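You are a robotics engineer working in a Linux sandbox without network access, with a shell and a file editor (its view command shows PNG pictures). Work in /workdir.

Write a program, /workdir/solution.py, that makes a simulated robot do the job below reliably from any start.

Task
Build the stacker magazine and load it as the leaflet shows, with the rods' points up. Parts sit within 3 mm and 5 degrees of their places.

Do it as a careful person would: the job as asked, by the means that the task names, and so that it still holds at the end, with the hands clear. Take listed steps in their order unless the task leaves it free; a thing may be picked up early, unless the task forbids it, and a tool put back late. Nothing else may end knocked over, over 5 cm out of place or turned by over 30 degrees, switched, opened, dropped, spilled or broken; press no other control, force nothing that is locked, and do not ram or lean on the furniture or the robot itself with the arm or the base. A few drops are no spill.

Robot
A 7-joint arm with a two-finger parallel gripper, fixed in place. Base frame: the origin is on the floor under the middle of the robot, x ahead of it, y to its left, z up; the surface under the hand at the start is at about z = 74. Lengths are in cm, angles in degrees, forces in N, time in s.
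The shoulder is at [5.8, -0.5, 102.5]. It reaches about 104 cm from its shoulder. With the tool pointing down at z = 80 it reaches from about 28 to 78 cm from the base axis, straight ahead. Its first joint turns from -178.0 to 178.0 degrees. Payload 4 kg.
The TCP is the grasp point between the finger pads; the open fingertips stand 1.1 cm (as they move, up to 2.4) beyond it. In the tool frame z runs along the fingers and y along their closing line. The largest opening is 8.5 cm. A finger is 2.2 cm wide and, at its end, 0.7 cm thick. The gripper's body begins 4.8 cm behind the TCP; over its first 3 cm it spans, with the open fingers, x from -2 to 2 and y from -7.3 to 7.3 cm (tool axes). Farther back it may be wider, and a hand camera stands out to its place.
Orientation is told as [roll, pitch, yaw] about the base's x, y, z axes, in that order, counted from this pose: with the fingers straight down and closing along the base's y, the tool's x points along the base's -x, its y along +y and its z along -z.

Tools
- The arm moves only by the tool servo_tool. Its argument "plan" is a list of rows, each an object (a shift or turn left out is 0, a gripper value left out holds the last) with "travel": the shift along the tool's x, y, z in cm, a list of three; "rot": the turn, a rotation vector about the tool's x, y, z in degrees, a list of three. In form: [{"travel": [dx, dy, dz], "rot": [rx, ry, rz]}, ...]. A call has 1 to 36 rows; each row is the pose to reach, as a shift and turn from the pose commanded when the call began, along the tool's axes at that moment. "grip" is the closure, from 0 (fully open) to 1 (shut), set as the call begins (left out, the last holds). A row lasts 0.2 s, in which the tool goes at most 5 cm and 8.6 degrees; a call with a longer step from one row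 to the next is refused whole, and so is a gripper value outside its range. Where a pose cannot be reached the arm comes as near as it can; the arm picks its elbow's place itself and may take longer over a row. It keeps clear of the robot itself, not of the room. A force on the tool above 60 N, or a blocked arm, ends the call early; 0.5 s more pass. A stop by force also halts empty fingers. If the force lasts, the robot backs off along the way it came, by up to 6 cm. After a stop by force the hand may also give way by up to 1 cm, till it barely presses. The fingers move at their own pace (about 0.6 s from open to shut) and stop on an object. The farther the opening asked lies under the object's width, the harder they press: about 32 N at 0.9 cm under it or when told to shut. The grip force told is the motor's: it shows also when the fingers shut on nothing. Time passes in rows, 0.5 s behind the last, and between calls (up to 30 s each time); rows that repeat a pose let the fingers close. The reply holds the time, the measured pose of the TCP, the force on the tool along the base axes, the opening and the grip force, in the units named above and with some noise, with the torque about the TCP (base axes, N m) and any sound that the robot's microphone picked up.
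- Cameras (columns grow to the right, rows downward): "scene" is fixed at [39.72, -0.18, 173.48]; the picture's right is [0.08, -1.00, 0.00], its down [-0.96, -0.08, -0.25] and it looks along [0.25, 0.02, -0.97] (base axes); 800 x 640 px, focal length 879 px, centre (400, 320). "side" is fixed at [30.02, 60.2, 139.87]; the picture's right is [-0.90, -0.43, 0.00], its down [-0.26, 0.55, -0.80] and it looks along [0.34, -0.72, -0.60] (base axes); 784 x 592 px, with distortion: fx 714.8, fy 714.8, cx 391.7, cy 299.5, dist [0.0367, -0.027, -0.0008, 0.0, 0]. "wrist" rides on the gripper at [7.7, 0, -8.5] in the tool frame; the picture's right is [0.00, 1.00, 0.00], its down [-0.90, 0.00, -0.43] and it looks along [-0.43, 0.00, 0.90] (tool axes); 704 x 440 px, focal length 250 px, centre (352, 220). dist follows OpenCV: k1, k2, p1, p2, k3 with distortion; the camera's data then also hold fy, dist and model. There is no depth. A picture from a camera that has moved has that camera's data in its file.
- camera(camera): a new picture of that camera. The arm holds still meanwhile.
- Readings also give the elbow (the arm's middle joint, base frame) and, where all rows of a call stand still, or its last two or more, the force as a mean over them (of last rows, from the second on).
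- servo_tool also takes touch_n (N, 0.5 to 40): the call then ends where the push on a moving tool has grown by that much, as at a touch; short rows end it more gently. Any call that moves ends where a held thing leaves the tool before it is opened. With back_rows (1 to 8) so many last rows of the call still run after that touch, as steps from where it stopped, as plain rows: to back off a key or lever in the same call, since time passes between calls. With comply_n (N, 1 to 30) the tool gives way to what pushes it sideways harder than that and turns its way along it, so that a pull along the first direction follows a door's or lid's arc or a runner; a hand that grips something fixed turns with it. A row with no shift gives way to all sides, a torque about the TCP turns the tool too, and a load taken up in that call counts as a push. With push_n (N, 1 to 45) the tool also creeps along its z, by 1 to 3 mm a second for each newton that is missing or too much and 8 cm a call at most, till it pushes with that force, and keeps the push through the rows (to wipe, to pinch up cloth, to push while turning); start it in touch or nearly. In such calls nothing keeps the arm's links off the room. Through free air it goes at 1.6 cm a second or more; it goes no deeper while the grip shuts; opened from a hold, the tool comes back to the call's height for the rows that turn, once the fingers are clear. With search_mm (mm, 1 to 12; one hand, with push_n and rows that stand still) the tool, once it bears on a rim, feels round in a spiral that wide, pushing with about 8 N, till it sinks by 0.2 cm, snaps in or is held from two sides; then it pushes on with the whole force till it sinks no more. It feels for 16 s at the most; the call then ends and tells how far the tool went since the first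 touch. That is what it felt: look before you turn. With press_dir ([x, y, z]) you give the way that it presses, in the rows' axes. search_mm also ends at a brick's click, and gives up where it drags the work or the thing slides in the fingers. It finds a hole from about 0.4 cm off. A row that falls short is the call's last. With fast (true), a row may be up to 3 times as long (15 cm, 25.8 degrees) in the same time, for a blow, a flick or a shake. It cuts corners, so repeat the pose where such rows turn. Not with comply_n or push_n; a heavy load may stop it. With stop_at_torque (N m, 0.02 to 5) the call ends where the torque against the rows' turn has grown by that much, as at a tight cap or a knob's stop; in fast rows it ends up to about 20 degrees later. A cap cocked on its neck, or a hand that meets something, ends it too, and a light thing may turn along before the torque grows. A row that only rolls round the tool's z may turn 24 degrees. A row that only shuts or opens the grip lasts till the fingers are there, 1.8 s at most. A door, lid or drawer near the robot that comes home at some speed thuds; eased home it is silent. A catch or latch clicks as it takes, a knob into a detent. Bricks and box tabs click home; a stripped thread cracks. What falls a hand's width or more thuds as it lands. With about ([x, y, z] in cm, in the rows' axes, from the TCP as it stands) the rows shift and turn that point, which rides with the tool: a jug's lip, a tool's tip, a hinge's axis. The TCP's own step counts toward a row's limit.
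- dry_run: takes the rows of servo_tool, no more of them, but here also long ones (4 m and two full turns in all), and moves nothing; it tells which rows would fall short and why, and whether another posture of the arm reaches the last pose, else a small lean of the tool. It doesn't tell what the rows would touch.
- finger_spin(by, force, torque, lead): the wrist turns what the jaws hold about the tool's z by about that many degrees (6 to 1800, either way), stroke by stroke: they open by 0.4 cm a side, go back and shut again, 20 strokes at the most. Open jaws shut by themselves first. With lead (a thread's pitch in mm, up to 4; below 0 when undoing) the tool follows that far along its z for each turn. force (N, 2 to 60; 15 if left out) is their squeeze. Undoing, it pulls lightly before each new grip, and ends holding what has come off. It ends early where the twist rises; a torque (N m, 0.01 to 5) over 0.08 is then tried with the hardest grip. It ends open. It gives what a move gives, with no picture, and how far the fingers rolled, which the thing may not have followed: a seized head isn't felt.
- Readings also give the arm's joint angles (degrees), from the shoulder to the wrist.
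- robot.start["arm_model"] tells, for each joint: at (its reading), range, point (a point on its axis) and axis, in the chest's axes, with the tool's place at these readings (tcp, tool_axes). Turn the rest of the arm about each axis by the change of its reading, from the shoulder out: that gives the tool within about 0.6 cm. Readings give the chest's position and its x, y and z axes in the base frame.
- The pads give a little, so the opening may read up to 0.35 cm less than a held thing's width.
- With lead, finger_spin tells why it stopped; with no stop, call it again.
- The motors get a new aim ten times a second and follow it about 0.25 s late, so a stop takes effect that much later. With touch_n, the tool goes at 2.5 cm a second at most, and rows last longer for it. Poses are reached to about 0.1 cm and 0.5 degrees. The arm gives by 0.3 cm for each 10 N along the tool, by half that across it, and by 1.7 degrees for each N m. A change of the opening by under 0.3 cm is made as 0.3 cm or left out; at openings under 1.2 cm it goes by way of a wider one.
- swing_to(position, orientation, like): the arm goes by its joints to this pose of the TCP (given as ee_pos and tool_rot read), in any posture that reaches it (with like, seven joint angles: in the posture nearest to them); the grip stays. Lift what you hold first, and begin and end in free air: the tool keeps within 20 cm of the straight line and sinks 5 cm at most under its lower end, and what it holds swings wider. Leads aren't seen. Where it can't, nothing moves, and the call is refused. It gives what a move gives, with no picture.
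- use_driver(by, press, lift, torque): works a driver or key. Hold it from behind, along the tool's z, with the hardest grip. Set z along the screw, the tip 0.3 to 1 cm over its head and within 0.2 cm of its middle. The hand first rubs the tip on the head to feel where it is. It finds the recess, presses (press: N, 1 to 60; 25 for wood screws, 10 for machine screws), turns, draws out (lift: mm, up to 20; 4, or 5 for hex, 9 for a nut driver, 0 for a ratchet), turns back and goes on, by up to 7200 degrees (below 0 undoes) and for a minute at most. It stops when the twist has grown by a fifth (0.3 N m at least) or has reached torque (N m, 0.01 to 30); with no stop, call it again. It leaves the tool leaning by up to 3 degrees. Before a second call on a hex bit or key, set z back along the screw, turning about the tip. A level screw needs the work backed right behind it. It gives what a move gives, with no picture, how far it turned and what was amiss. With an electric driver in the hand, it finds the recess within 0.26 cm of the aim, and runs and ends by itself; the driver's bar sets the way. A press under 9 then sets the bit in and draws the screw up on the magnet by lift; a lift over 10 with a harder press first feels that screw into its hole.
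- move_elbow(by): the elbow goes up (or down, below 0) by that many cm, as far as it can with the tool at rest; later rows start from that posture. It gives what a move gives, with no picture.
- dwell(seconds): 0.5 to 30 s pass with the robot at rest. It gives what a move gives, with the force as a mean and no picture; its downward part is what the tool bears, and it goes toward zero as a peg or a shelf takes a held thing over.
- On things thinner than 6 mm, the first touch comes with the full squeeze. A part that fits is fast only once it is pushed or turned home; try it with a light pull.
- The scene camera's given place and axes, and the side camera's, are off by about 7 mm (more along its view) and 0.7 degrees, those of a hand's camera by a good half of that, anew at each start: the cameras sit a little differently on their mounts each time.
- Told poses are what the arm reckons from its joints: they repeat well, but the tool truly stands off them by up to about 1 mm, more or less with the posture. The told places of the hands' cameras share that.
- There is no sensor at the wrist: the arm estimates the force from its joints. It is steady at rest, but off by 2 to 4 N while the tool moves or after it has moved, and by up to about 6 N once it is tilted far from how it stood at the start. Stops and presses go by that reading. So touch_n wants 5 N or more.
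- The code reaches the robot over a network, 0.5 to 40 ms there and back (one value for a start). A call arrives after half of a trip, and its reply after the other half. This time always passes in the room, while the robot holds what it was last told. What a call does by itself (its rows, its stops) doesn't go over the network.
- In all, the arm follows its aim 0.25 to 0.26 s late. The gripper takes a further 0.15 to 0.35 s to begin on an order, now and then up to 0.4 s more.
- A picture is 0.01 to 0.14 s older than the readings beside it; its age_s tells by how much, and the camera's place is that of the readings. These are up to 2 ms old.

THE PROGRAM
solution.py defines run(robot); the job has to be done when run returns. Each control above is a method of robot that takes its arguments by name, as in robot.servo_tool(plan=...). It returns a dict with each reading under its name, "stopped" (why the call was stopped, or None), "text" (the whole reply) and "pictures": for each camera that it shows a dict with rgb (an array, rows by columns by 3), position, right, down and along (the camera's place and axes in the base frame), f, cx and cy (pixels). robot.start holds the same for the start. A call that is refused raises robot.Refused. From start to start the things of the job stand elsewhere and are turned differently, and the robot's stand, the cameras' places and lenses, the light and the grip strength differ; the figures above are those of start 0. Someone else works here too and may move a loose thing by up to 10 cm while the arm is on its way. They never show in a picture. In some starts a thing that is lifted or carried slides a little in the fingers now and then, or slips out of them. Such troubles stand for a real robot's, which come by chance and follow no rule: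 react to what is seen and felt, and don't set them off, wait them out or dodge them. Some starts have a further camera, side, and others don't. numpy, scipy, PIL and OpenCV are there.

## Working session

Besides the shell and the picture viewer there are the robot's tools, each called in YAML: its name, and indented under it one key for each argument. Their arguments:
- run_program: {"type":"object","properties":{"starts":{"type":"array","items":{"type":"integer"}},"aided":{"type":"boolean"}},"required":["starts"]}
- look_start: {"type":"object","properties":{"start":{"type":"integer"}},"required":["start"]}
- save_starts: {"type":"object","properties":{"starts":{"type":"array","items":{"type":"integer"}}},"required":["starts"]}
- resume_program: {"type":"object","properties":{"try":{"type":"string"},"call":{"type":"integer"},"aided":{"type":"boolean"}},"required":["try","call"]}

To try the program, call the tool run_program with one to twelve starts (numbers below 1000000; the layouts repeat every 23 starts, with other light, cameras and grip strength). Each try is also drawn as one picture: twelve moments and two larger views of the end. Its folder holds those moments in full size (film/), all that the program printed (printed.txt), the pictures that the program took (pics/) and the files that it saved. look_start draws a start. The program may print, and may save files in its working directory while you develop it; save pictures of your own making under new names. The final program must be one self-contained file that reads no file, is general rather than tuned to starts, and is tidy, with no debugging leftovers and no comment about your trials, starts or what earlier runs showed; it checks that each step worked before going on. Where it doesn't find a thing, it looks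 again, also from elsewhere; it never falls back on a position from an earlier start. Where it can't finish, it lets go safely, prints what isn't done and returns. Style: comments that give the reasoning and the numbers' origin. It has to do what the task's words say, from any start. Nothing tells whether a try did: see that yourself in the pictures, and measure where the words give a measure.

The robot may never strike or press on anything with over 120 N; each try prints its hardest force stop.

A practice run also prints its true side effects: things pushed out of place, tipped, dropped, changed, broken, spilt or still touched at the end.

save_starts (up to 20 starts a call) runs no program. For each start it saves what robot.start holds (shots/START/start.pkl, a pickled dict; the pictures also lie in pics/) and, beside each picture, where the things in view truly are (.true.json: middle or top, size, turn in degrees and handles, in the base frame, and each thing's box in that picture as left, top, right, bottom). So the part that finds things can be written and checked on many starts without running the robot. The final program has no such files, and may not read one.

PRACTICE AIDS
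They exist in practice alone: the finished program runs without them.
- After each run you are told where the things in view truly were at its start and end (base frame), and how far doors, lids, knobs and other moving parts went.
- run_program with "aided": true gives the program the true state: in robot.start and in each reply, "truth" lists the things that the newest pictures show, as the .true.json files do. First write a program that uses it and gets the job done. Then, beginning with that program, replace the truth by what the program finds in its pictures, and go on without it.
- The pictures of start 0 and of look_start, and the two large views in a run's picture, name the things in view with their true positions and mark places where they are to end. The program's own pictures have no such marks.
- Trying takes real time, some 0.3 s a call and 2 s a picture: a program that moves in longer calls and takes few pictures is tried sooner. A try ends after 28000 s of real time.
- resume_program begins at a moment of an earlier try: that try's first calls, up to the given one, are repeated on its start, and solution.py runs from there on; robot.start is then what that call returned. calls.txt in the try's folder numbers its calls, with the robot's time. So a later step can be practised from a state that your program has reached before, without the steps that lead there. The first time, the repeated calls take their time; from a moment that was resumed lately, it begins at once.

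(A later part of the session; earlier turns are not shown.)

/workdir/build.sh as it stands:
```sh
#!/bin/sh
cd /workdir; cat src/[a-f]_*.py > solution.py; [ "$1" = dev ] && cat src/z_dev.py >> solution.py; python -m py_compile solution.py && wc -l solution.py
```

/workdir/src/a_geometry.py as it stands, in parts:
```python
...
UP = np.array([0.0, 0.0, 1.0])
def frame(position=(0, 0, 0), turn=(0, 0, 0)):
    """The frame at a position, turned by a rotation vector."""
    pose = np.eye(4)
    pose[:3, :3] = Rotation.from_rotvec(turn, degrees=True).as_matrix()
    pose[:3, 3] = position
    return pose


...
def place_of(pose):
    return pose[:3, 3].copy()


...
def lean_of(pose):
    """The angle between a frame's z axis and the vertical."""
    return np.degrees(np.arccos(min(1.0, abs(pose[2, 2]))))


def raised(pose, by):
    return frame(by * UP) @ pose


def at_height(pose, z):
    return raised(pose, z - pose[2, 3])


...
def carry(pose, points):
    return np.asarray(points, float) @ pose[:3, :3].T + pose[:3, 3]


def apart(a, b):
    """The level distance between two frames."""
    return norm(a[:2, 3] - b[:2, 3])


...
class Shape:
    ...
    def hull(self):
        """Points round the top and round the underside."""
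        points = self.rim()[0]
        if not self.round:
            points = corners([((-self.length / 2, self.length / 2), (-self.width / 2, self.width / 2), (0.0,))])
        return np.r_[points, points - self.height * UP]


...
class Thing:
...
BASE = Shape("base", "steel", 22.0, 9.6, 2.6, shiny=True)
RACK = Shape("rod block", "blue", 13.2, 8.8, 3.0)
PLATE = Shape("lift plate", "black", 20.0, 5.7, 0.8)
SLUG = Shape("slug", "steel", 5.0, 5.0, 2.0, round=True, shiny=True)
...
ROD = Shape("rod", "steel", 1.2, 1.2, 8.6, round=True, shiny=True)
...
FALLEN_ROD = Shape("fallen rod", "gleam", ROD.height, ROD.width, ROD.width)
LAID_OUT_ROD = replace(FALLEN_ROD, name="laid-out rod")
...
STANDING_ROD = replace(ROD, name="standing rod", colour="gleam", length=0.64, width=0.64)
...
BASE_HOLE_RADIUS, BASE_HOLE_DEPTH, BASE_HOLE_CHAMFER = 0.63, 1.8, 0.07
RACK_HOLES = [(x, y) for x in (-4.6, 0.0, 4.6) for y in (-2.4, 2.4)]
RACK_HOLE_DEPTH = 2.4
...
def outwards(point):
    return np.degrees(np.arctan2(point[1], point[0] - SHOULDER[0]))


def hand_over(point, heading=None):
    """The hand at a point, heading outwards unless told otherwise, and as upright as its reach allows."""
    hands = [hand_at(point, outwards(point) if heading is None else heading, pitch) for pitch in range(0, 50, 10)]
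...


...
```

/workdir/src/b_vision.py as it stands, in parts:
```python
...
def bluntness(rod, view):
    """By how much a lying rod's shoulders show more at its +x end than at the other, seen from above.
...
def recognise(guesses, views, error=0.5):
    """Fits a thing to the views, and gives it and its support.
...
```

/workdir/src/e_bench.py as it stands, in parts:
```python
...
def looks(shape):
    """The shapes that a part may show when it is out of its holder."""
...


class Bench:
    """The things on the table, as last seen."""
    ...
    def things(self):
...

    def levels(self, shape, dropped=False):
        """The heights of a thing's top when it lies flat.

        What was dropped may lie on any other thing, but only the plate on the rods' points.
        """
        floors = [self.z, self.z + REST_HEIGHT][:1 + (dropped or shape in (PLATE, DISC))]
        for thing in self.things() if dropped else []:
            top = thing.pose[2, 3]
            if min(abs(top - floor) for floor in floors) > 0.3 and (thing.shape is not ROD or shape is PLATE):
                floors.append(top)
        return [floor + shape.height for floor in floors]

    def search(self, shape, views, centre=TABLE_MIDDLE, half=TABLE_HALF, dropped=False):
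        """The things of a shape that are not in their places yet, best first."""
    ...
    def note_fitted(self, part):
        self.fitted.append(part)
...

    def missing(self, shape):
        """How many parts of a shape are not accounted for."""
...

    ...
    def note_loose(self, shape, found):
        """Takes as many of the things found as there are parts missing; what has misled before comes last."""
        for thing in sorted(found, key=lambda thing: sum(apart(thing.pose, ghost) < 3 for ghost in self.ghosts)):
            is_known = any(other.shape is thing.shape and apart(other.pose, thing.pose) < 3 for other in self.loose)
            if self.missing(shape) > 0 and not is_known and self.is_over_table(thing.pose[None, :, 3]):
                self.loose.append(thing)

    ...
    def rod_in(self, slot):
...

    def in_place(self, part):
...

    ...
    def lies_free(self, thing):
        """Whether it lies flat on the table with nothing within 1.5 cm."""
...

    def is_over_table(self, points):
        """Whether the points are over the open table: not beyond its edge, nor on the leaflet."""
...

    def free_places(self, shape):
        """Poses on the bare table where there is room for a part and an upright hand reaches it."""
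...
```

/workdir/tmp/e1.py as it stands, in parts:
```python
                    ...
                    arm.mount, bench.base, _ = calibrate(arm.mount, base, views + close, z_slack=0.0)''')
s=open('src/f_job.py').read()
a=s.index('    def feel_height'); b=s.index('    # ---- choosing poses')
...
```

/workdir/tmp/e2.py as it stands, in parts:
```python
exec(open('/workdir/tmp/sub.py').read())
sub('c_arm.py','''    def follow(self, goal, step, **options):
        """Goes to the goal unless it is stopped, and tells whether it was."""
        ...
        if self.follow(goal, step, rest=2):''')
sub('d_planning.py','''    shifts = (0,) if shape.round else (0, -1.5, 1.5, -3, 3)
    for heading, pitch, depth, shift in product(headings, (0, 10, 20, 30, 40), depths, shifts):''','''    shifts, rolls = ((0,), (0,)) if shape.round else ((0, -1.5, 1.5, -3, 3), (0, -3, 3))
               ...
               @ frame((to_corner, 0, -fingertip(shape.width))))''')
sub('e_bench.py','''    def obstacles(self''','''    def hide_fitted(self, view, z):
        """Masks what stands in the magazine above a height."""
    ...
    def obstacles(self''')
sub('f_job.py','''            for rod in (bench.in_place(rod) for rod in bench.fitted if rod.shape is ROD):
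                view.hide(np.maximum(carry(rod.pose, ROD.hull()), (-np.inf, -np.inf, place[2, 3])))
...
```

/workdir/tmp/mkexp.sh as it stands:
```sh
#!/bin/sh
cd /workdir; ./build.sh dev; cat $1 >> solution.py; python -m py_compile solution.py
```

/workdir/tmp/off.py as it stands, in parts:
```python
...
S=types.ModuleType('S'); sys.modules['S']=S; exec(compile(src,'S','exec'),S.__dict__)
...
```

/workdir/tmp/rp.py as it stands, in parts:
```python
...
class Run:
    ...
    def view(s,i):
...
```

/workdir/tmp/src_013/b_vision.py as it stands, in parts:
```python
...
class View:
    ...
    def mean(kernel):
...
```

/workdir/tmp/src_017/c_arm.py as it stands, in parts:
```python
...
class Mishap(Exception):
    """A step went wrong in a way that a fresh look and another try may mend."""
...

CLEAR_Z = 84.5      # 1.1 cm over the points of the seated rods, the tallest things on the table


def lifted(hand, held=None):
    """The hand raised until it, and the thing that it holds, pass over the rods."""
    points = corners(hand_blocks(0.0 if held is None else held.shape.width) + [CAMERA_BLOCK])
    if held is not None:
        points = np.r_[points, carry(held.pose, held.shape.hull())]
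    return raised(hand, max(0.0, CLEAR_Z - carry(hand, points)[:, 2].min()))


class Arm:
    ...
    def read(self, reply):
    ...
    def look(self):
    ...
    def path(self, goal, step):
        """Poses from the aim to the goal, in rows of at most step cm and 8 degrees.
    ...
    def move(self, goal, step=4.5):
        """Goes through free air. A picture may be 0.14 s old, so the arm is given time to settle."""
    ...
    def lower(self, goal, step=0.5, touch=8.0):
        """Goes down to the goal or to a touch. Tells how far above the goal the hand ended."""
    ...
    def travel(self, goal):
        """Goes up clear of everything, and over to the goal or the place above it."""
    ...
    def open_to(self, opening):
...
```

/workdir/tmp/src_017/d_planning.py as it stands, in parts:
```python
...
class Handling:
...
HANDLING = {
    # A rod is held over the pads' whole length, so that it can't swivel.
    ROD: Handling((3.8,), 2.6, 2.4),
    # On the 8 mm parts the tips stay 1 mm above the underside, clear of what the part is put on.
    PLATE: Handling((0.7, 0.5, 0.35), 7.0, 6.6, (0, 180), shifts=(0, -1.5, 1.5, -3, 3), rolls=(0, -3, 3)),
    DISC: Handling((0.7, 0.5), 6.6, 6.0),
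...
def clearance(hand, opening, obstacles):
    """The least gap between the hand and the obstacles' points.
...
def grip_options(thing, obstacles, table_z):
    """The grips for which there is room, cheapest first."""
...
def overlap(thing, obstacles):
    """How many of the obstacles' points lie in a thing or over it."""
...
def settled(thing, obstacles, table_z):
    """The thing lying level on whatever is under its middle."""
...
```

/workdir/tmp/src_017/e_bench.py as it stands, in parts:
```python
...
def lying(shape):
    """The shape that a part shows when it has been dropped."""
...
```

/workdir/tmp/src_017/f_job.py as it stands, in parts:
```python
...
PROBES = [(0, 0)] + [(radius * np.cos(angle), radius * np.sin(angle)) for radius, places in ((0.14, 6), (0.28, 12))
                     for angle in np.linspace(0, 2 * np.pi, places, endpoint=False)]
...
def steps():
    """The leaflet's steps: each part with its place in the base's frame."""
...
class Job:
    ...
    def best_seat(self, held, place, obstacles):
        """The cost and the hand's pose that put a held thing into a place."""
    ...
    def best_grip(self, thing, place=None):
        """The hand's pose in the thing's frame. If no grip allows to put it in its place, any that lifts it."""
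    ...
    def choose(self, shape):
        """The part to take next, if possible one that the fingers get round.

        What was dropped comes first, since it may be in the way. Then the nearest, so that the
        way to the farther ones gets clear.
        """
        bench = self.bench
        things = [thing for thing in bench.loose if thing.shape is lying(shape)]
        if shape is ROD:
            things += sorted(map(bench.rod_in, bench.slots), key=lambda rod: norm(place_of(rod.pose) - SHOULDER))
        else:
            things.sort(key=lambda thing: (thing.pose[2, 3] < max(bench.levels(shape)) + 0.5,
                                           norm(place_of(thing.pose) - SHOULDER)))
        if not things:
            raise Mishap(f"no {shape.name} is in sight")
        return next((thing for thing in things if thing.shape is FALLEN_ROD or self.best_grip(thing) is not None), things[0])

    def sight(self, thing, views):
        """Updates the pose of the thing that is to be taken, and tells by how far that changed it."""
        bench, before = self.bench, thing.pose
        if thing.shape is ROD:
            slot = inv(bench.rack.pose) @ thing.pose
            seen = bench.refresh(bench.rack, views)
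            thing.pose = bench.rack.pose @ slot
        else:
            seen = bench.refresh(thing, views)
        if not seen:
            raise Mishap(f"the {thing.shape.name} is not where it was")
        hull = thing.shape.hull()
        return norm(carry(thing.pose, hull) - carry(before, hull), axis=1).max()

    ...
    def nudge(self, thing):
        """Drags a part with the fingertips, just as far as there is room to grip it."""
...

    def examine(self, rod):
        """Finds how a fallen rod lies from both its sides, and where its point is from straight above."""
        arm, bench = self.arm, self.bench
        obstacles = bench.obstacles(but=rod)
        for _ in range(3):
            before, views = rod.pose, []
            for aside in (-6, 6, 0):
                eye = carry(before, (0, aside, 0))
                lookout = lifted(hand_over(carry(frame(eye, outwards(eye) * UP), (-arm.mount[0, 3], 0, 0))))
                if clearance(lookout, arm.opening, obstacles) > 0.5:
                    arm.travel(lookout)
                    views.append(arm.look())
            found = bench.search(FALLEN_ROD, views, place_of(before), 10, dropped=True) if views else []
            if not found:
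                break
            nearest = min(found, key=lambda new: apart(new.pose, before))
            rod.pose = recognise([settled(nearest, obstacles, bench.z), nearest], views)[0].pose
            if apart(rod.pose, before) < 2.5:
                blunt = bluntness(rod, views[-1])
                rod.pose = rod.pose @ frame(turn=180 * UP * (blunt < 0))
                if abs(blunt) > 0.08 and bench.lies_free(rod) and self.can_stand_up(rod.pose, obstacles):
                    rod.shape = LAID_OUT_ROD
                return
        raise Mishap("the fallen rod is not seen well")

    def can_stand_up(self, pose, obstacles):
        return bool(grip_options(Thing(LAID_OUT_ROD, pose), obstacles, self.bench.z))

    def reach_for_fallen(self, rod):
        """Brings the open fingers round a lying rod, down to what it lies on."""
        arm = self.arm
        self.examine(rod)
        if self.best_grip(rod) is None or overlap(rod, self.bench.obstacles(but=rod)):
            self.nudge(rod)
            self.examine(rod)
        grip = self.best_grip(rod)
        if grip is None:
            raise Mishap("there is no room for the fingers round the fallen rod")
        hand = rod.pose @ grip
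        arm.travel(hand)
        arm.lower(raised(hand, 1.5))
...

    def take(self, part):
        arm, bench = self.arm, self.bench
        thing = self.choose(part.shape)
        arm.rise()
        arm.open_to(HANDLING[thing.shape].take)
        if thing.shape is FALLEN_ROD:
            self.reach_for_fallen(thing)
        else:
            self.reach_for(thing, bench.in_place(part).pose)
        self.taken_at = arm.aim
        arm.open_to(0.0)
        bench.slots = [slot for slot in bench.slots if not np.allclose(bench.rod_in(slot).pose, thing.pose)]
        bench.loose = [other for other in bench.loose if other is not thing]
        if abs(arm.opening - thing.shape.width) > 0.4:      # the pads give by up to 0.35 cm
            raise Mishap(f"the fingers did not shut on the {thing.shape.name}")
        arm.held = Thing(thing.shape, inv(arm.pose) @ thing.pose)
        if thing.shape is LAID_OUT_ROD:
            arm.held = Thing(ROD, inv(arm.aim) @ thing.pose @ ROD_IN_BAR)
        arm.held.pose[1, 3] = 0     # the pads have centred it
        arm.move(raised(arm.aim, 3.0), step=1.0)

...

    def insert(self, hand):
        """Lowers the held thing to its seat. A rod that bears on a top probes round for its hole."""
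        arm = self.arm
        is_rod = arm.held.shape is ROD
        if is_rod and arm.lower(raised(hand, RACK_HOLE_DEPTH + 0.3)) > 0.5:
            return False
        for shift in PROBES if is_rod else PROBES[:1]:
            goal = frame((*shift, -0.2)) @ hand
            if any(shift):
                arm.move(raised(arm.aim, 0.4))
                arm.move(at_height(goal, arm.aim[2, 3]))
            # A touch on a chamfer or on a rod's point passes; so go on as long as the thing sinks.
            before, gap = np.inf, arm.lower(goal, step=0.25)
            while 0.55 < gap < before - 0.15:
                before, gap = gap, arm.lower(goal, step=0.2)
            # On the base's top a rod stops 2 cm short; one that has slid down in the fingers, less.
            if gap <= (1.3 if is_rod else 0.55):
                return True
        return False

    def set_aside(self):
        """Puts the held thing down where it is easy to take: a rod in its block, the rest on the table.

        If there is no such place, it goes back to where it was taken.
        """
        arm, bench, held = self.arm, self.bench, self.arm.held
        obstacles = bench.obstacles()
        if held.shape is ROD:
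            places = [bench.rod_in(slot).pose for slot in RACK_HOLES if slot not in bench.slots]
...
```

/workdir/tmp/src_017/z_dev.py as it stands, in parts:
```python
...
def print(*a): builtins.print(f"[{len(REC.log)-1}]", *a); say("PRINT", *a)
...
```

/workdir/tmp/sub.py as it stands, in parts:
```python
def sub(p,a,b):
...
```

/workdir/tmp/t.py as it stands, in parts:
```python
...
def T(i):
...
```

```bash
cd /workdir && python - <<'E'
exec(open('/workdir/tmp/sub.py').read())
sub('e_bench.py','''            if min(abs(top - floor) for floor in floors) > 0.3 and (thing.shape is not ROD or shape is PLATE):
                floors.append(top)''','''            is_floor = thing.shape.height < ROD.height or shape is PLATE
            if is_floor and min(abs(top - floor) for floor in floors) > 0.3:
                floors.append(top)''')
sub('e_bench.py','''            if self.missing(shape) > 0 and not is_known and self.is_over_table(thing.pose[None, :, 3]):
''','''            hovers = thing.shape is STANDING_ROD and (
                thing.pose[2, 3] > settled(thing, self.obstacles(), self.z).pose[2, 3] + 0.5)
            if self.missing(shape) > 0 and not (is_known or hovers) and self.is_over_table(thing.pose[None, :, 3]):
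''')
sub('c_arm.py','''CLEAR_Z = 84.5      # 1.1 cm over the points of the seated rods, the tallest things on the table
''','''CLEAR_Z = 84.5      # 1.1 cm over the points of the seated rods, the tallest things on the table
ROD_SLIDE = 2.7     # a rod may slide down by this much in the fingers and still be held
''')
sub('c_arm.py','''        points = np.r_[points, carry(held.pose, held.shape.hull())]''','''        points = np.r_[points, carry(held.pose, held.shape.hull() - ROD_SLIDE * UP * (held.shape is ROD))]''')
sub('d_planning.py','''    ROD: Handling((3.8,), 2.6, 2.4),
''','''    ROD: Handling((3.8,), 2.6, 2.4),
    STANDING_ROD: Handling((3.8,), 2.6, 2.4),
''')
sub('f_job.py','''if thing.shape is lying(shape)]''','''if thing.shape in looks(shape)]''')
sub('f_job.py','''        return next((thing for thing in things if thing.shape is FALLEN_ROD or self.best_grip(thing) is not None), things[0])''',
'''        return next((thing for thing in things if thing.shape in looks(ROD) or self.best_grip(thing) is not None),
                    things[0])''')
sub('f_job.py','''        if not seen:
            raise''','''        if not seen:
            bench.ghosts.append(before)
            raise''')
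s=open('src/f_job.py').read()
a=s.index('    def examine(self, rod):'); b=s.index('    def take(self, part):')
s=s[:a]+'''    def examine(self, rod):
        """Finds a dropped rod from both its sides, and where a lying one's point is from straight above."""
        arm, bench = self.arm, self.bench
        obstacles = bench.obstacles(but=rod)
        for _ in range(3):
            before, views = rod.pose, []
            for aside in (-6, 6, 0):
                eye = carry(before, (0, aside, 0))
                lookout = lifted(hand_over(carry(frame(eye, outwards(eye) * UP), (-arm.mount[0, 3], 0, 3.6))))
                if clearance(lookout, arm.opening, obstacles) > 0.5:
                    arm.travel(lookout)
                    views.append(arm.look())
            found = bench.search(rod.shape, views, place_of(before), 10, dropped=True) if views else []
            if not found:
                break
            nearest = min(found, key=lambda new: apart(new.pose, before))
            rod.pose = recognise([settled(nearest, obstacles, bench.z), nearest], views)[0].pose
            if apart(rod.pose, before) > 2.5:
                continue
            if rod.shape is STANDING_ROD:
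                rod.shape = ROD
                return
            blunt = bluntness(rod, views[-1])
            rod.pose = rod.pose @ frame(turn=180 * UP * (blunt < 0))
            if abs(blunt) > 0.08 and bench.lies_free(rod) and self.can_stand_up(rod.pose, obstacles):
                rod.shape = LAID_OUT_ROD
            return
        bench.ghosts.append(rod.pose)
        raise Mishap("the dropped rod is not seen well")

    def can_stand_up(self, pose, obstacles):
        return bool(grip_options(Thing(LAID_OUT_ROD, pose), obstacles, self.bench.z))

    def reach_for_dropped(self, rod):
        """Brings the open fingers round a dropped rod; if it lies anyhow, down to what it lies on."""
        arm = self.arm
        self.examine(rod)
        if rod.shape is FALLEN_ROD and (self.best_grip(rod) is None or overlap(rod, self.bench.obstacles(but=rod))):
            self.nudge(rod)
            self.examine(rod)
        grip = self.best_grip(rod)
        if grip is None:
            raise Mishap("there is no room for the fingers round the dropped rod")
        hand = rod.pose @ grip
        arm.travel(raised(hand, HANDLING[rod.shape].depths[0] + 1.3))
        arm.lower(raised(hand, 1.5))
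        if rod.shape is not FALLEN_ROD:
            arm.lower(hand, step=0.25)
        elif arm.lower(raised(hand, -0.6), step=0.15, touch=6.0) > 0.05:
            arm.move(raised(arm.aim, 0.15))
        rod.pose = arm.aim @ inv(grip)

'''+s[b:]
a=s.index('    def insert(self, hand):'); b=s.index('    def set_aside(self):')
s=s[:a]+'''    def sink(self, hand):
        """Lowers the held thing until it bears on something, and tells by how much the hand is short of a pose."""
        goal = raised(hand, -0.2)
        # A touch on a chamfer or on a rod's point passes; so go on as long as the thing sinks.
        before, gap = np.inf, self.arm.lower(goal, step=0.25)
        while 0.55 < gap < before - 0.15:
            before, gap = gap, self.arm.lower(goal, step=0.2)
        return gap - 0.2

    def insert(self, hand):
        """Lowers the held thing to its seat, and tells whether it got there."""
        arm = self.arm
        is_rod = arm.held.shape is ROD
        gap = self.sink(hand)
        if not is_rod:
            return gap < 0.35
        if gap < BASE_HOLE_DEPTH - 0.7:
            return True

        def probe(shift, start):
            goal = frame((*shift, 0)) @ hand
            arm.move(at_height(arm.aim, hand[2, 3] + start))
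            arm.move(raised(goal, start))
            return self.sink(goal)

        # The rod has missed its hole, or it is in and has slid down in the fingers. So its foot
        # feels for the top beside the hole, and then for the place where it sinks in from there.
        top = probe((0.7, 0), gap + RACK_HOLE_DEPTH + 0.4)
        return top < RACK_HOLE_DEPTH + ROD_SLIDE + 1 and any(probe(shift, top + 0.4) < top - 1.1 for shift in PROBES)

'''+s[b:]
open('src/f_job.py','w').write(s)
sub('f_job.py','''        if thing.shape is FALLEN_ROD:
            self.reach_for_fallen(thing)''','''        if thing.shape in looks(ROD):
            self.reach_for_dropped(thing)''')
E
cat tmp/t.py | head -40; ls tmp/*.py
```

```text
import json,glob
def T(i):
    out=[]
    for f in sorted(glob.glob(f'shots/{i}/pics/*.true.json')):
        for t in json.load(open(f))['things']:
            if not any(o['name']==t['name'] and o['centre']==t['centre'] for o in out): out.append(t)
    return out
if __name__=='__main__':
  import numpy as np
  for i in list(range(25))+[26,27,30]:
    th=T(i)
    r=[t for t in th if t['name']=='guide rod']
    p=[t for t in th if t['name']=='lift plate'][0]
    pr=[t for t in th if t['name']=='plate rest']
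    print(i,'rods',len(r),np.round(np.mean([t['centre'] for t in r],0),1),r[0]['yaw'],'PL',p['centre'],p['size'],p['yaw'],p['tilt'],'rest',pr and (pr[0]['centre'],pr[0]['yaw']))
    print('     slugs',[tuple(t['centre'][:2]) for t in th if t['name']=='sawn slug'],'discs',[tuple(t['centre'][:2]) for t in th if t['name']=='spacer disc'], {(t['name'],tuple(t['size']),t['tilt']) for t in th if t['name'] in('sawn slug','spacer disc','guide rod')}-{('guide rod',(1.2,1.2,8.6),0),('sawn slug',(5,5,2),0),('spacer disc',(5,5,.8),0)},{t['name'] for t in th}-{'guide rod','sawn slug','spacer disc','lift plate','plate rest','pad rest'})
tmp/c.py
tmp/col.py
tmp/e1.py
tmp/e2.py
tmp/exp_drag.py
tmp/exp_drop.py
tmp/exp_rods.py
tmp/geo.py
tmp/geo2.py
tmp/lib0.py
tmp/m.py
tmp/mont.py
tmp/off.py
tmp/rp.py
tmp/sub.py
tmp/sum.py
tmp/t.py
tmp/t2.py
tmp/t_fit.py
tmp/t_nudge.py
tmp/t_pl.py
tmp/t_rod.py
tmp/t_rod2.py
tmp/t_rod3.py
tmp/t_rod4.py
tmp/t_seat.py
tmp/t_slot.py
tmp/t_stand.py
tmp/t_sv.py
tmp/t_tip.py
tmp/t_z.py
tmp/t_z2.py
```

```bash
cd /workdir && cat tmp/t_pl.py; cat tmp/exp_drop.py; ls shots | wc -l; ls shots/0 shots/0/pics
```

```text
exec(open('tmp/off.py').read())
ims=[]
for n in sys.argv[1:]:
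    L=pickle.load(open(f'runs/008_start{n}/log.pkl','rb')); V=views_of(L)
    b=Bench(); base=b.search(BASE,V)[0]; m,b.base,r=calibrate(told_mount(L[0]),base,V); b.take_stock(V)
    th=[t for t in b.loose if t.shape is PLATE][0]; print(n,place_of(th.pose),heading_of(th.pose),turn_of(frame(turn=-heading_of(th.pose)*UP)@th.pose))
    ob=b.obstacles(but=th)
    for c,g in grips(PLATE):
        h=th.pose@g
        if c<1.9 and abs(twist_of(h))<100: print(round(c,2),round(lean_of(g)),place_of(g),[round(clearance(h,w,ob),2) for w in(7,5.7)],round(carry(h,corners(hand_blocks(5.7)))[:,2].min(),2))
    im=np.zeros((600,500,3),'u1')
    for p in ob: cv2.circle(im,(int(250-(p[1]-3)*5),int(600-(p[0]-20)*6*5/6)),1,(255,255,255) if p[2]>75.1 else (0,120,255),-1)
    for p in solid(th): cv2.circle(im,(int(250-(p[1]-3)*5),int(600-(p[0]-20)*5)),0,(0,255,0),-1)
    ims.append(im[150:])
cv2.imwrite('tmp/a.png',np.hstack(ims))
def run(robot):
    global REC
    REC = Rec(robot); job = Job(REC); arm, bench = job.arm, job.bench
    rng = np.random.default_rng(int(robot.start["joint angles"][0] * 100) % 1000)
    try:
        job.get_bearings()
        parts = list(steps())
        for k, part in enumerate(parts[:6] + parts[7:8] + parts[9:10]):
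            try: job.take(part)
            except Mishap as m:
                print(m); continue
            if k != 0: arm.rise()
            else: arm.move(raised(arm.aim, 1.5))
            goal = lifted(job.best_seat(arm.held, bench.base.pose @ part.pose, bench.obstacles())[1], arm.held)
            if k < 2: poses = arm.path(raised(arm.aim, 3), 1.0)
            else:
                poses = arm.path(goal, 4.5); n = int(rng.uniform(0.1, 0.7) * len(poses))
                if n: arm.servo(poses[:n])
                poses = poses[n:n + 4]
            w = arm.held.shape.width; arm.held = None
            at = place_of(arm.aim)
            arm.servo(poses, grip=1 - (w + 1) / 8.5)
            REC.dwell(seconds=3)
            say("dropped", part.shape.name, at, REC.log[-2][2]["text"][-200:].replace("\n", "|"))
        views = job.look_round()
        seen = {}
        for n, kw, r in REC.log[-12:]:
            for t in (r.get("truth") or []) if n == "camera" else []: seen[tuple(t["centre"])] = t
        for t in seen.values():
            if "guide" in t["name"]:
                say(t)
                arm.travel(within_reach(hand_at(np.array(t["centre"][:2] + [88.0]), -t["yaw"] * 0 + rng.uniform(-60, 60)))); arm.look()
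    except Exception: print(traceback.format_exc())
    pickle.dump(REC.log, open("calls.pkl", "wb"))
40
shots/0:
pics
start.pkl

shots/0/pics:
000_scene.json
000_scene.png
000_scene.true.json
000_side.json
000_side.png
000_side.true.json
000_wrist.json
000_wrist.png
000_wrist.true.json
```

```bash
cd /workdir && python - <<'E'
import sys; sys.path.insert(0,'tmp')
from t import T
for t in T(0): print({k:v for k,v in t.items() if k!='box'})
import json; print(json.load(open('shots/0/pics/000_scene.true.json')).keys())
E
grep -h "calibrate" runs/*/log.txt | grep -o "base@[^h]*h[-0-9]*" | sort | uniq | awk 'NR%3==0' | head -40
```

```text
{'name': 'guide rod', 'centre': [70.4, 25.8, 78.9], 'size': [1.2, 1.2, 8.6], 'yaw': -93.0, 'tilt': 0, 'foot_top_z': [74.6, 83.2]}
{'name': 'guide rod', 'centre': [70.1, 21.2, 78.9], 'size': [1.2, 1.2, 8.6], 'yaw': -93.0, 'tilt': 0, 'foot_top_z': [74.6, 83.2]}
{'name': 'guide rod', 'centre': [69.9, 16.6, 78.9], 'size': [1.2, 1.2, 8.6], 'yaw': -93.0, 'tilt': 0, 'foot_top_z': [74.6, 83.2]}
{'name': 'guide rod', 'centre': [75.2, 25.5, 78.9], 'size': [1.2, 1.2, 8.6], 'yaw': -93.0, 'tilt': 0, 'foot_top_z': [74.6, 83.2]}
{'name': 'guide rod', 'centre': [74.9, 20.9, 78.9], 'size': [1.2, 1.2, 8.6], 'yaw': -93.0, 'tilt': 0, 'foot_top_z': [74.6, 83.2]}
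{'name': 'guide rod', 'centre': [74.7, 16.3, 78.9], 'size': [1.2, 1.2, 8.6], 'yaw': -93.0, 'tilt': 0, 'foot_top_z': [74.6, 83.2]}
{'name': 'lift plate', 'centre': [53.6, -17.0, 74.4], 'size': [20.0, 5.7, 0.8], 'yaw': -176.0, 'tilt': 0, 'foot_top_z': [74.0, 74.8]}
{'name': 'sawn slug', 'centre': [75.6, 5.0, 75.0], 'size': [5.0, 5.0, 2.0], 'yaw': 140.0, 'tilt': 0, 'foot_top_z': [74.0, 76.0]}
{'name': 'sawn slug', 'centre': [75.6, -6.4, 75.0], 'size': [5.0, 5.0, 2.0], 'yaw': -113.0, 'tilt': 0, 'foot_top_z': [74.0, 76.0]}
{'name': 'spacer disc', 'centre': [76.8, -13.9, 75.6], 'size': [5.0, 5.0, 0.8], 'yaw': -94.0, 'tilt': 0, 'foot_top_z': [75.2, 76.0]}
{'name': 'sawn slug', 'centre': [41.9, 1.2, 75.0], 'size': [5.0, 5.0, 2.0], 'yaw': -76.0, 'tilt': 0, 'foot_top_z': [74.0, 76.0]}
{'name': 'sawn slug', 'centre': [51.5, -27.2, 75.0], 'size': [5.0, 5.0, 2.0], 'yaw': 27.0, 'tilt': 0, 'foot_top_z': [74.0, 76.0]}
{'name': 'spacer disc', 'centre': [76.1, -22.3, 75.6], 'size': [5.0, 5.0, 0.8], 'yaw': -94.0, 'tilt': 0, 'foot_top_z': [75.2, 76.0]}
{'name': 'plate rest', 'centre': [52.5, 0.0, 74.6], 'size': [16.8, 4.8, 1.2], 'yaw': -90.0, 'tilt': 0, 'foot_top_z': [74.0, 75.2]}
{'name': 'pad rest', 'centre': [76.4, -18.1, 74.6], 'size': [10.0, 3.8, 1.2], 'yaw': -94.0, 'tilt': 0, 'foot_top_z': [74.0, 75.2]}
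dict_keys(['time_s', 'things'])
base@[54.35  0.19 76.6 ]h-90
base@[54.48  0.04 76.5 ]h-90
base@[54.49 10.03 76.59]h-90
base@[54.6  -0.44 76.64]h-90
base@[59.42 10.08 76.55]h-90
base@[59.47 10.03 76.57]h-90
base@[59.52  9.99 76.57]h-90
base@[59.58  5.   76.65]h-90
base@[59.9  10.29 76.65]h-90
base@[64.5   0.02 76.56]h-90
base@[64.52 10.11 76.64]h-90
base@[64.56 10.05 76.57]h-90
base@[64.64 10.6  76.61]h-90
base@[64.93 -0.41 76.65]h-90
base@[65.04 -0.35 76.64]h-90
base@[69.45  5.15 76.62]h-90
base@[69.49  5.24 76.63]h-90
base@[69.53  5.1  76.5 ]h-90
base@[69.54  5.11 76.58]h-90
base@[74.53  4.92 76.63]h-90
base@[74.62  5.06 76.61]h-90
```

```bash
cd /workdir && cat > tmp/t_plan.py <<'E'
exec(open('/workdir/tmp/off.py').read())
sys.path.insert(0,'tmp')
from t import T
for L in range(23):
    r=[t for t in T(L) if t['name']=='guide rod']
    if len(r)<6: print(L,'few'); continue
    c=np.mean([t['centre'] for t in r],0)
    line=f"{L} rack {c[:2]} "
    for slide in (0,2.7):
        S.ROD_SLIDE=slide
        j=Job.__new__(Job); b=j.bench=Bench(); b.base=Thing(BASE,frame((74.6,10,76.6),-90*UP)); b.rack=Thing(RACK,frame((*c[:2],77),r[0]['yaw']*UP)); b.slots=list(RACK_HOLES)
        out=[]
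        for part in list(steps())[:6]:
            th=j.choose(ROD); g=j.best_grip(th,b.in_place(part).pose)
            b.slots=[s for s in b.slots if not np.allclose(b.rod_in(s).pose,th.pose)]
            cost,h=j.best_seat(Thing(ROD,inv(g)),b.in_place(part).pose,b.obstacles())
            out.append(f"{lean_of(g):.0f}"+('' if cost<np.inf else '!')); b.note_fitted(part)
        line+=' '.join(out)+' | '
    print(line,flush=True)
E
timeout 570 python tmp/t_plan.py
```

```text
Traceback (most recent call last):
ValueError: not enough values to unpack (expected 2, got 0)

During handling of the above exception, another exception occurred:

Traceback (most recent call last):
  File "/workdir/tmp/t_plan.py", line 16, in <module>
    cost,h=j.best_seat(Thing(ROD,inv(g)),b.in_place(part).pose,b.obstacles())
                                 ~~~^^^
numpy.linalg.LinAlgError: 0-dimensional array given. Array must be at least two-dimensional
```

```bash
cd /workdir && sed -i 's/frame((74.6,10,76.6)/frame((74.6,-10*np.sign(c[1]),76.6)/; s/^            b.slots=\[s for/            if g is None: out.append("X"); break\n&/' tmp/t_plan.py && timeout 570 python tmp/t_plan.py
```

```text
0 rack [72.53 21.05] 10 10 10 10 10 10 | 10 10 10 10 10 10 | 
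1 rack [60.45 31.03] 10 10 10 0 0 0 | 10 10 10 0 0 0 | 
2 rack [58.6  30.85] 10 10 10 0 0 0 | 10 10 10 0 0 0 | 
3 rack [60.28 25.25] 10 10 10 0 0 0 | 10 10 10 0 0 0 | 
4 rack [54.02 21.35] 10 10 10 0 0 0 | 10 10 10 0 0 0 | 
5 rack [49.87 34.7 ] 10 10 10 0 0 0 | 10 10 10 0 0 0 | 
6 rack [65.12 31.95] 10 10 10 0 0 10 | 10 10 10 0 10 10 | 
7 rack [62.27 32.1 ] 10 10 10 0 0 0 | 10 10 10 0 0 10 | 
8 rack [49.37 22.15] 10 10 10 0 0 0 | 10 10 10 0 0 0 | 
9 rack [58.22 37.03] 10 10 10 0 0 0 | 10 10 10 0 0 0 | 
10 rack [70.08 32.78] 10 10 10 10 10 10 | 10 10 10 10 20 20 | 
11 rack [48.43 35.13] 10 10 10 0 0 0 | 10 10 10 0 0 0 | 
12 rack [51.25 28.58] 10 10 10 0 0 0 | 10 10 10 0 0 0 | 
13 rack [60.03 32.5 ] 10 10 10 0 0 0 | 10 10 10 0 0 0 | 
14 rack [49.52 36.43] 10 10 10 0 0 0 | 10 10 10 0 0 0 | 
15 rack [56.65 26.3 ] 10 10 10 0 0 0 | 10 10 10 0 0 0 | 
16 rack [65.7 29.8] 10 10 10 0 0 10 | 10 10 10 0 10 10 | 
17 rack [52.6  27.55] 10 10 10 0 0 0 | 10 10 10 0 0 0 | 
18 rack [64.83 40.5 ] 10 10 10 10 10 20 | 10 10 10 10 10 20 | 
19 rack [54.02 36.47] 10 10 10 0 0 0 | 10 10 10 0 0 0 | 
20 rack [64.1 24.1] 10 10 10 0 0 0 | 10 10 10 0 0 0 | 
21 rack [51.13 21.  ] 10 10 10 0 0 0 | 10 10 10 0 0 0 | 
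22 rack [61.8  30.85] 10 10 10 0 0 0 | 10 10 10 0 0 10 | 
```

```bash
cd /workdir && cat > tmp/exp_slide.py <<'E'

LAST_STEP = 6
SCRIPT = [("slide", 2.4, 0.0), ("slide", 1.5, 0.22), ("stand", "table"), None, ("slide", 0.0, 0.25), ("stand", "base"), None]
_take = Job.take
def take(job, part):
    what = SCRIPT.pop(0) if SCRIPT else None
    arm, bench = job.arm, job.bench
    if what and what[0] == "slide":
        old = HANDLING[ROD]; HANDLING[ROD] = replace(old, depths=(3.8 - what[1],))
        try: _take(job, part)
        finally: HANDLING[ROD] = old
        a = RNG.uniform(0, 6.28)
        arm.held.pose = arm.held.pose @ frame((what[2] * np.cos(a), what[2] * np.sin(a), what[1]))
        say("INJ", what)
        return
    _take(job, part)
    if what:
        if what[1] == "table":
            places = sorted(bench.free_places(SLUG), key=lambda p: apart(p, bench.base.pose) + apart(p, bench.rack.pose))
            places = [raised(p, 6.6) for p in places]
        else: places = [bench.base.pose @ frame((x, 0.5, 8.6)) for x in (-9, 9)]
        for p in places:
            cost, hand = job.best_seat(arm.held, p, bench.obstacles())
            if cost < np.inf: break
        arm.travel(raised(hand, 5)); job.sink(hand); arm.open_to(2.6); arm.move(raised(arm.aim, 8), 2.0)
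        say("INJ", what, place_of(p))
        raise Mishap("stood")
Job.take = take
E
sh tmp/mkexp.sh tmp/exp_slide.py
```

```text
1537 solution.py
```

run_program:
  starts: [3,10]
  aided: true

```text
start 3: the program ran to its end; ended at 1004 s after 419 calls; force stops 0; side effects: none; picture: runs/018_start3/film.png
truly, at the start (base frame, cm): guide rod middle [56.9, 29.2, 78.9], turned -77.0 degrees; guide rod middle [57.9, 24.7, 78.9], turned -77.0 degrees; guide rod middle [59.0, 20.2, 78.9], turned -77.0 degrees; guide rod middle [61.6, 30.3, 78.9], turned -77.0 degrees; guide rod middle [62.6, 25.8, 78.9], turned -77.0 degrees; guide rod middle [63.7, 21.3, 78.9], turned -77.0 degrees; lift plate middle [63.9, 4.5, 75.6], turned -96.0 degrees; sawn slug middle [53.2, 10.5, 75.0], turned -81.0 degrees; sawn slug middle [65.5, -12.8, 75.0], turned -8.0 degrees; spacer disc middle [77.5, -12.9, 75.6], turned -110.0 degrees; sawn slug middle [87.1, -20.6, 75.0], turned 134.0 degrees; sawn slug middle [65.2, -25.5, 75.0], turned 105.0 degrees; spacer disc middle [74.7, -20.7, 75.6], turned -110.0 degrees; plate rest middle [63.9, 4.5, 74.6], turned -96.0 degrees; pad rest middle [76.1, -16.8, 74.6], turned -110.0 degrees; magazine base middle [74.5, 5.0, 75.3], turned -90.0 degrees
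truly, at the end (base frame, cm): guide rod middle [56.9, 29.2, 78.9], turned -77.0 degrees; guide rod middle [75.1, 14.1, 80.9], turned -120.0 degrees; guide rod middle [76.3, 10.2, 79.1], turned -161.0 degrees; guide rod middle [61.6, 30.3, 78.9], turned -77.0 degrees; guide rod middle [62.6, 25.8, 78.9], turned -77.0 degrees; guide rod middle [63.7, 21.3, 78.9], turned -77.0 degrees; lift plate middle [63.9, 4.5, 75.6], turned -96.0 degrees; sawn slug middle [53.2, 10.5, 75.0], turned -81.0 degrees; sawn slug middle [65.5, -12.8, 75.0], turned -8.0 degrees; spacer disc middle [77.5, -12.9, 75.6], turned -110.0 degrees; sawn slug middle [87.1, -20.6, 75.0], turned 134.0 degrees; sawn slug middle [65.2, -25.5, 75.0], turned 105.0 degrees; spacer disc middle [74.7, -20.7, 75.6], turned -110.0 degrees; magazine base middle [74.5, 5.0, 75.3], turned -90.0 degrees; plate rest middle [63.9, 4.5, 74.6], turned -96.0 degrees; leaflet middle [101.5, 17.4, 87.3], turned -102.0 degrees
[77] the rod is not found in its place; looking again
[128] stood; looking again
[224] stood; looking again
[244] the dropped rod is not seen well; looking again
[264] the dropped rod is not seen well; looking again
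[284] the dropped rod is not seen well; looking again
[304] the dropped rod is not seen well; looking again
[324] the dropped rod is not seen well; looking again
[344] the dropped rod is not seen well; looking again
[364] the dropped rod is not seen well; looking again
[384] the dropped rod is not seen well; looking again
[404] the dropped rod is not seen well; looking again
[417] Stopped: a rod could not be fitted. Not fitted: rod, rod, rod, rod, rod.

start 10: the program ran to its end; ended at 933 s after 382 calls; force stops 0; side effects: none; picture: runs/018_start10/film.png
truly, at the start (base frame, cm): guide rod middle [65.7, 35.5, 78.9], turned -59.0 degrees; guide rod middle [68.0, 31.5, 78.9], turned -59.0 degrees; guide rod middle [70.4, 27.6, 78.9], turned -59.0 degrees; guide rod middle [69.8, 38.0, 78.9], turned -59.0 degrees; guide rod middle [72.1, 34.0, 78.9], turned -59.0 degrees; guide rod middle [74.5, 30.1, 78.9], turned -59.0 degrees; lift plate middle [54.4, 0.8, 75.6], turned -93.0 degrees; sawn slug middle [53.0, 21.3, 75.0], turned -42.0 degrees; sawn slug middle [77.6, 5.7, 75.0], turned -43.0 degrees; spacer disc middle [70.9, -10.5, 75.6], turned -69.0 degrees; sawn slug middle [44.0, 4.8, 75.0], turned -78.0 degrees; sawn slug middle [60.1, -14.9, 75.0], turned -179.0 degrees; spacer disc middle [73.9, -18.3, 75.6], turned -69.0 degrees; plate rest middle [54.4, 0.8, 74.6], turned -93.0 degrees; pad rest middle [72.4, -14.4, 74.6], turned -69.0 degrees
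truly, at the end (base frame, cm): guide rod middle [66.3, 15.2, 79.1], turned -75.0 degrees; guide rod middle [66.3, 10.0, 79.1], turned -62.0 degrees; guide rod middle [66.3, 4.8, 79.1], turned -30.0 degrees; guide rod middle [62.7, 15.2, 79.1], turned -43.0 degrees; guide rod middle [65.6, 20.0, 80.9], turned -43.0 degrees; guide rod middle [74.5, 30.1, 78.9], turned -59.0 degrees; lift plate middle [54.4, 0.8, 75.6], turned -93.0 degrees; sawn slug middle [53.0, 21.3, 75.0], turned -42.0 degrees; sawn slug middle [77.6, 5.7, 75.0], turned -43.0 degrees; spacer disc middle [70.9, -10.5, 75.6], turned -69.0 degrees; sawn slug middle [44.0, 4.8, 75.0], turned -78.0 degrees; sawn slug middle [60.1, -14.9, 75.0], turned -179.0 degrees; spacer disc middle [73.9, -18.3, 75.6], turned -69.0 degrees; magazine base middle [64.5, 10.0, 75.3], turned -90.0 degrees; plate rest middle [54.4, 0.8, 74.6], turned -93.0 degrees; rod block middle [70.1, 32.8, 75.5], turned -59.0 degrees
[95] stood; looking again
[178] the rod slipped out of the fingers; looking again
[199] the dropped rod is not seen well; looking again
[219] the dropped rod is not seen well; looking again
[239] the dropped rod is not seen well; looking again
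[259] the dropped rod is not seen well; looking again
[279] the dropped rod is not seen well; looking again
[299] the dropped rod is not seen well; looking again
[319] the dropped rod is not seen well; looking again
[339] the dropped rod is not seen well; looking again
[367] the dropped rod is not seen well; looking again
[380] Stopped: a rod could not be fitted. Not fitted: rod, rod.
```

```bash
cd /workdir && grep -v "refresh\|choose\|take  " runs/018_start3/log.txt | cut -c1-170 | head -50; grep -v "refresh\|choose\|take  " runs/018_start10/log.txt | cut -c1-170 | head -50; python - <<'E'
exec(open('/workdir/tmp/rp.py').read())
ims=[]
for name,a,b in (('018_start3',238,244),('018_start10',192,199)):
    r=Run(name)
    ids=[i for i in r.shots if a<i<=b][-3:]; print(ids)
    ims.append(np.hstack([cv2.resize(r.view(i).rgb[:330,130:574],None,fx=1.2,fy=1.2) for i in ids]))
cv2.imwrite('/workdir/tmp/v.png',np.vstack(ims).astype(np.uint8)[...,::-1])
E
```

```text
[  8    9] calibrate  -> ([ 7.79 -0.05 -7.94]h90l25.8, base@[74.73  4.48 76.65]h-90l0.0, 1.00) 
[ 23   36] feel_height [74.73  4.48 76.65] -> 76.67 
[ 23   36] calibrate  -> ([ 7.2  -0.04 -7.98]h90l25.8, base@[74.64  5.06 76.67]h-90l0.0, 0.91) 
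[ 23   36] take_stock  -> None 6 slots [0, 0, 0, 0]()
[ 23   36] get_bearings  -> None None
[ 31   53] INJ ('slide', 2.4, 0.0)
[ 34   56] check_hold  -> None held [ 0.43  0.02 -1.05]h105l10.1 mid [76.42 10.25 91.43] TRUE [76.3, 10.2, 88.9] y-90.0 t0
[ 70  119] insert [76.22 10.21 82.36]h15l10.1 -> True [76.76 10.27 82.19]h15l10.5
[ 77  129] feel_height [76.46 10.26 83.47] -> 82.60 
[ 77  129] is_seated rod@[-5.2  1.8  6.8]h0l0.0 -> False 
[ 77  129] PRINT the rod is not found in its place; looking again
[ 86  140] take_stock  -> None 5 slots [0, 0, 0, 0](fallen rod@[74.08  9.58 78.27]h-164l0.0)
[ 91  180] feel_height [76.48 10.19 83.47] -> 82.66 
[ 91  180] is_seated rod@[-5.2  1.8  6.8]h0l0.0 -> False 
[ 98  185] bluntness  -> -0.05 
[ 98  185] examine fallen rod@[73.94  9.48 77.87]h15l0.0 -> None TRUE [74.1, 9.5, 77.2] y-75.0 t90
[104  203] INJ ('slide', 1.5, 0.22)
[110  214] set_aside  -> None 
[117  219] bluntness  -> 0.00 
[117  219] examine fallen rod@[74.21  9.54 77.87]h-165l0.0 -> None TRUE [74.1, 9.5, 77.2] y-75.0 t90
[128  248] INJ ('stand', 'table') [70.   24.   82.67]
[128  248] PRINT stood; looking again
[136  257] take_stock  -> None 5 slots [0, 0, 0, 0](fallen rod@[72.79 23.86 75.58]h9l30.5)
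[141  298] feel_height [76.48 10.25 83.47] -> 82.71 
[141  298] is_seated rod@[-5.2  1.8  6.8]h0l0.0 -> False 
[154  313] bluntness  -> 0.04 
[154  313] examine fallen rod@[69.86 23.99 75.27]h179l0.0 -> None TRUE [69.8, 23.9, 74.6] y-90.0 t90
[166  346] set_aside  -> None 
[173  353] bluntness  -> -0.18 
[173  353] examine laid-out rod@[ 56.07 -10.05  75.27]h90l0.0 -> None TRUE [55.9, -10.0, 74.6] y-180.0 t90
[179  372] INJ ('slide', 0.0, 0.25)
[183  378] check_hold  -> None held [-2.09  0.04  0.16]h-0l40.0 mid [76.45 10.29 91.55] TRUE [76.5, 9.9, 91.4] y-162.0 t1
[203  416] insert [75.55 11.74 82.25]h120l40.0 -> True [75.56 11.97 82.54]h120l40.3
[211  431] feel_height [76.44 10.28 83.47] -> 83.47 
[211  431] is_seated rod@[-5.2  1.8  6.8]h0l0.0 -> True 
[224  458] INJ ('stand', 'base') [75.14 14.08 85.27]
[224  458] PRINT stood; looking again
[232  468] take_stock  -> None 4 slots [0, 0, 0, 0](standing rod@[77.18 14.98 82.67]h0l0.0)
[237  508] feel_height [76.43  5.02 83.47] -> 82.64 
[237  508] is_seated rod@[0.  1.8 6.8]h0l0.0 -> False 
[244  514] PRINT the dropped rod is not seen well; looking again
[252  522] take_stock  -> None 4 slots [0, 0, 0, 0](standing rod@[75.28 14.08 85.27]h0l0.0)
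[257  562] feel_height [76.47  5.01 83.47] -> 82.58 
[257  562] is_seated rod@[0.  1.8 6.8]h0l0.0 -> False 
[264  568] PRINT the dropped rod is not seen well; looking again
[272  577] take_stock  -> None 4 slots [0, 0, 0, 0](standing rod@[75.28 14.08 85.27]h0l0.0)
[277  618] feel_height [76.48  5.04 83.47] -> 82.62 
[277  618] is_seated rod@[0.  1.8 6.8]h0l0.0 -> False 
[284  623] PRINT the dropped rod is not seen well; looking again
[292  632] take_stock  -> None 4 slots [0, 0, 0, 0](standing rod@[77.18 14.88 82.67]h0l0.0)
[  8    9] calibrate  -> ([ 7.74 -0.11 -8.61]h90l25.1, base@[64.8  10.22 76.59]h-90l0.0, 1.00) 
[ 23   36] feel_height [64.8  10.22 76.59] -> 76.65 
[ 23   36] calibrate  -> ([ 7.92  0.18 -8.62]h90l25.1, base@[64.58 10.04 76.65]h-90l0.0, 1.00) 
[ 23   36] take_stock  -> None 6 slots [0, 0, 0, 0]()
[ 23   36] get_bearings  -> None None
[ 31   52] INJ ('slide', 2.4, 0.0)
[ 34   56] check_hold  -> None held [ 0.42 -0.   -1.05]h90l9.9 mid [66.32 15.19 91.49] TRUE [66.3, 15.1, 89.1] y-75.0 t0
[ 46   81] insert [66.11 15.21 82.35]h15l9.9 -> True [66.22 15.22 84.71]h15l10.1
[ 53   91] feel_height [66.34 15.27 83.45] -> 83.44 
[ 53   91] is_seated rod@[-5.2  1.8  6.8]h0l0.0 -> True 
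[ 60  100] INJ ('slide', 1.5, 0.22)
[ 63  104] check_hold  -> None held [ 0.58  0.16 -1.09]h90l10.0 mid [66.3  10.04 91.49] TRUE [66.0, 10.0, 89.9] y-60.0 t0
[ 75  130] insert [65.96 10.01 82.28]h30l10.0 -> True [66.05  9.97 83.77]h30l10.4
[ 82  141] feel_height [66.37 10.06 83.45] -> 83.44 
[ 82  141] is_seated rod@[0.  1.8 6.8]h0l0.0 -> True 
[ 95  169] INJ ('stand', 'table') [62.   26.   82.65]
[ 95  169] PRINT stood; looking again
[103  178] take_stock  -> None 3 slots [0, 0, 0, 0](standing rod@[62.08 25.98 82.65]h0l0.0)
[108  217] feel_height [66.38  4.84 83.45] -> 82.73 
[108  217] is_seated rod@[5.2 1.8 6.8]h0l0.0 -> False 
[115  223] examine rod@[62.06 26.06 82.65]h0l0.0 -> None TRUE [62.0, 26.0, 78.3] y-45.0 t0
[123  235] check_hold  -> None held [-0.06  0.   -1.34]h30l0.1 mid [66.38  4.78 91.52] TRUE [66.3, 4.7, 91.5] y-30.0 t0
[126  248] insert [66.39  4.88 82.11]h45l0.1 -> True [66.43  4.87 82.12]h45l0.2
[133  259] feel_height [66.35  4.84 83.45] -> 83.41 
[133  259] is_seated rod@[5.2 1.8 6.8]h0l0.0 -> True 
[140  270] INJ ('slide', 0.0, 0.25)
[143  273] check_hold  -> None held [ 0.98 -0.22 -0.77]h62l20.0 mid [62.76 15.25 91.59] TRUE [62.7, 15.0, 91.4] y-43.0 t0
[162  309] insert [62.17 14.86 82.39]h15l20.0 -> True [62.27 15.04 82.46]h15l20.3
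[169  320] feel_height [62.75 15.24 83.45] -> 83.45 
[169  320] is_seated rod@[-5.2 -1.8  6.8]h0l0.0 -> True 
[178  334] STOP stopped in row 6: the held thing left the tool; the commanded pose is now the measured one
[178  334] PRINT the rod slipped out of the fingers; looking again
[187  345] take_stock  -> None 1 slots [0, 0, 0, 0](standing rod@[67.78 20.78 82.65]h0l0.0)
[192  385] feel_height [62.77 10.07 83.45] -> 82.68 
[192  385] is_seated rod@[ 0.  -1.8  6.8]h0l0.0 -> False 
[199  390] PRINT the dropped rod is not seen well; looking again
[207  400] take_stock  -> None 1 slots [0, 0, 0, 0](standing rod@[66.08 20.88 83.85]h0l0.0)
[212  440] feel_height [62.71 10.04 83.45] -> 82.71 
[212  440] is_seated rod@[ 0.  -1.8  6.8]h0l0.0 -> False 
[219  445] PRINT the dropped rod is not seen well; looking again
[227  454] take_stock  -> None 1 slots [0, 0, 0, 0](fallen rod@[85.72 33.06 77.75]h-100l2.3)
[232  494] feel_height [62.77 10.05 83.45] -> 82.73 
[232  494] is_seated rod@[ 0.  -1.8  6.8]h0l0.0 -> False 
[239  500] PRINT the dropped rod is not seen well; looking again
[247  516] take_stock  -> None 1 slots [0, 0, 0, 0](standing rod@[67.68 20.68 82.65]h0l0.0)
[252  556] feel_height [62.78 10.03 83.45] -> 82.68 
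[252  556] is_seated rod@[ 0.  -1.8  6.8]h0l0.0 -> False 
[259  561] PRINT the dropped rod is not seen well; looking again
[267  571] take_stock  -> None 1 slots [0, 0, 0, 0](standing rod@[66.08 20.98 83.85]h0l0.0)
[272  611] feel_height [62.75 10.07 83.45] -> 82.74 
[240, 242, 244]
[195, 197, 199]
```

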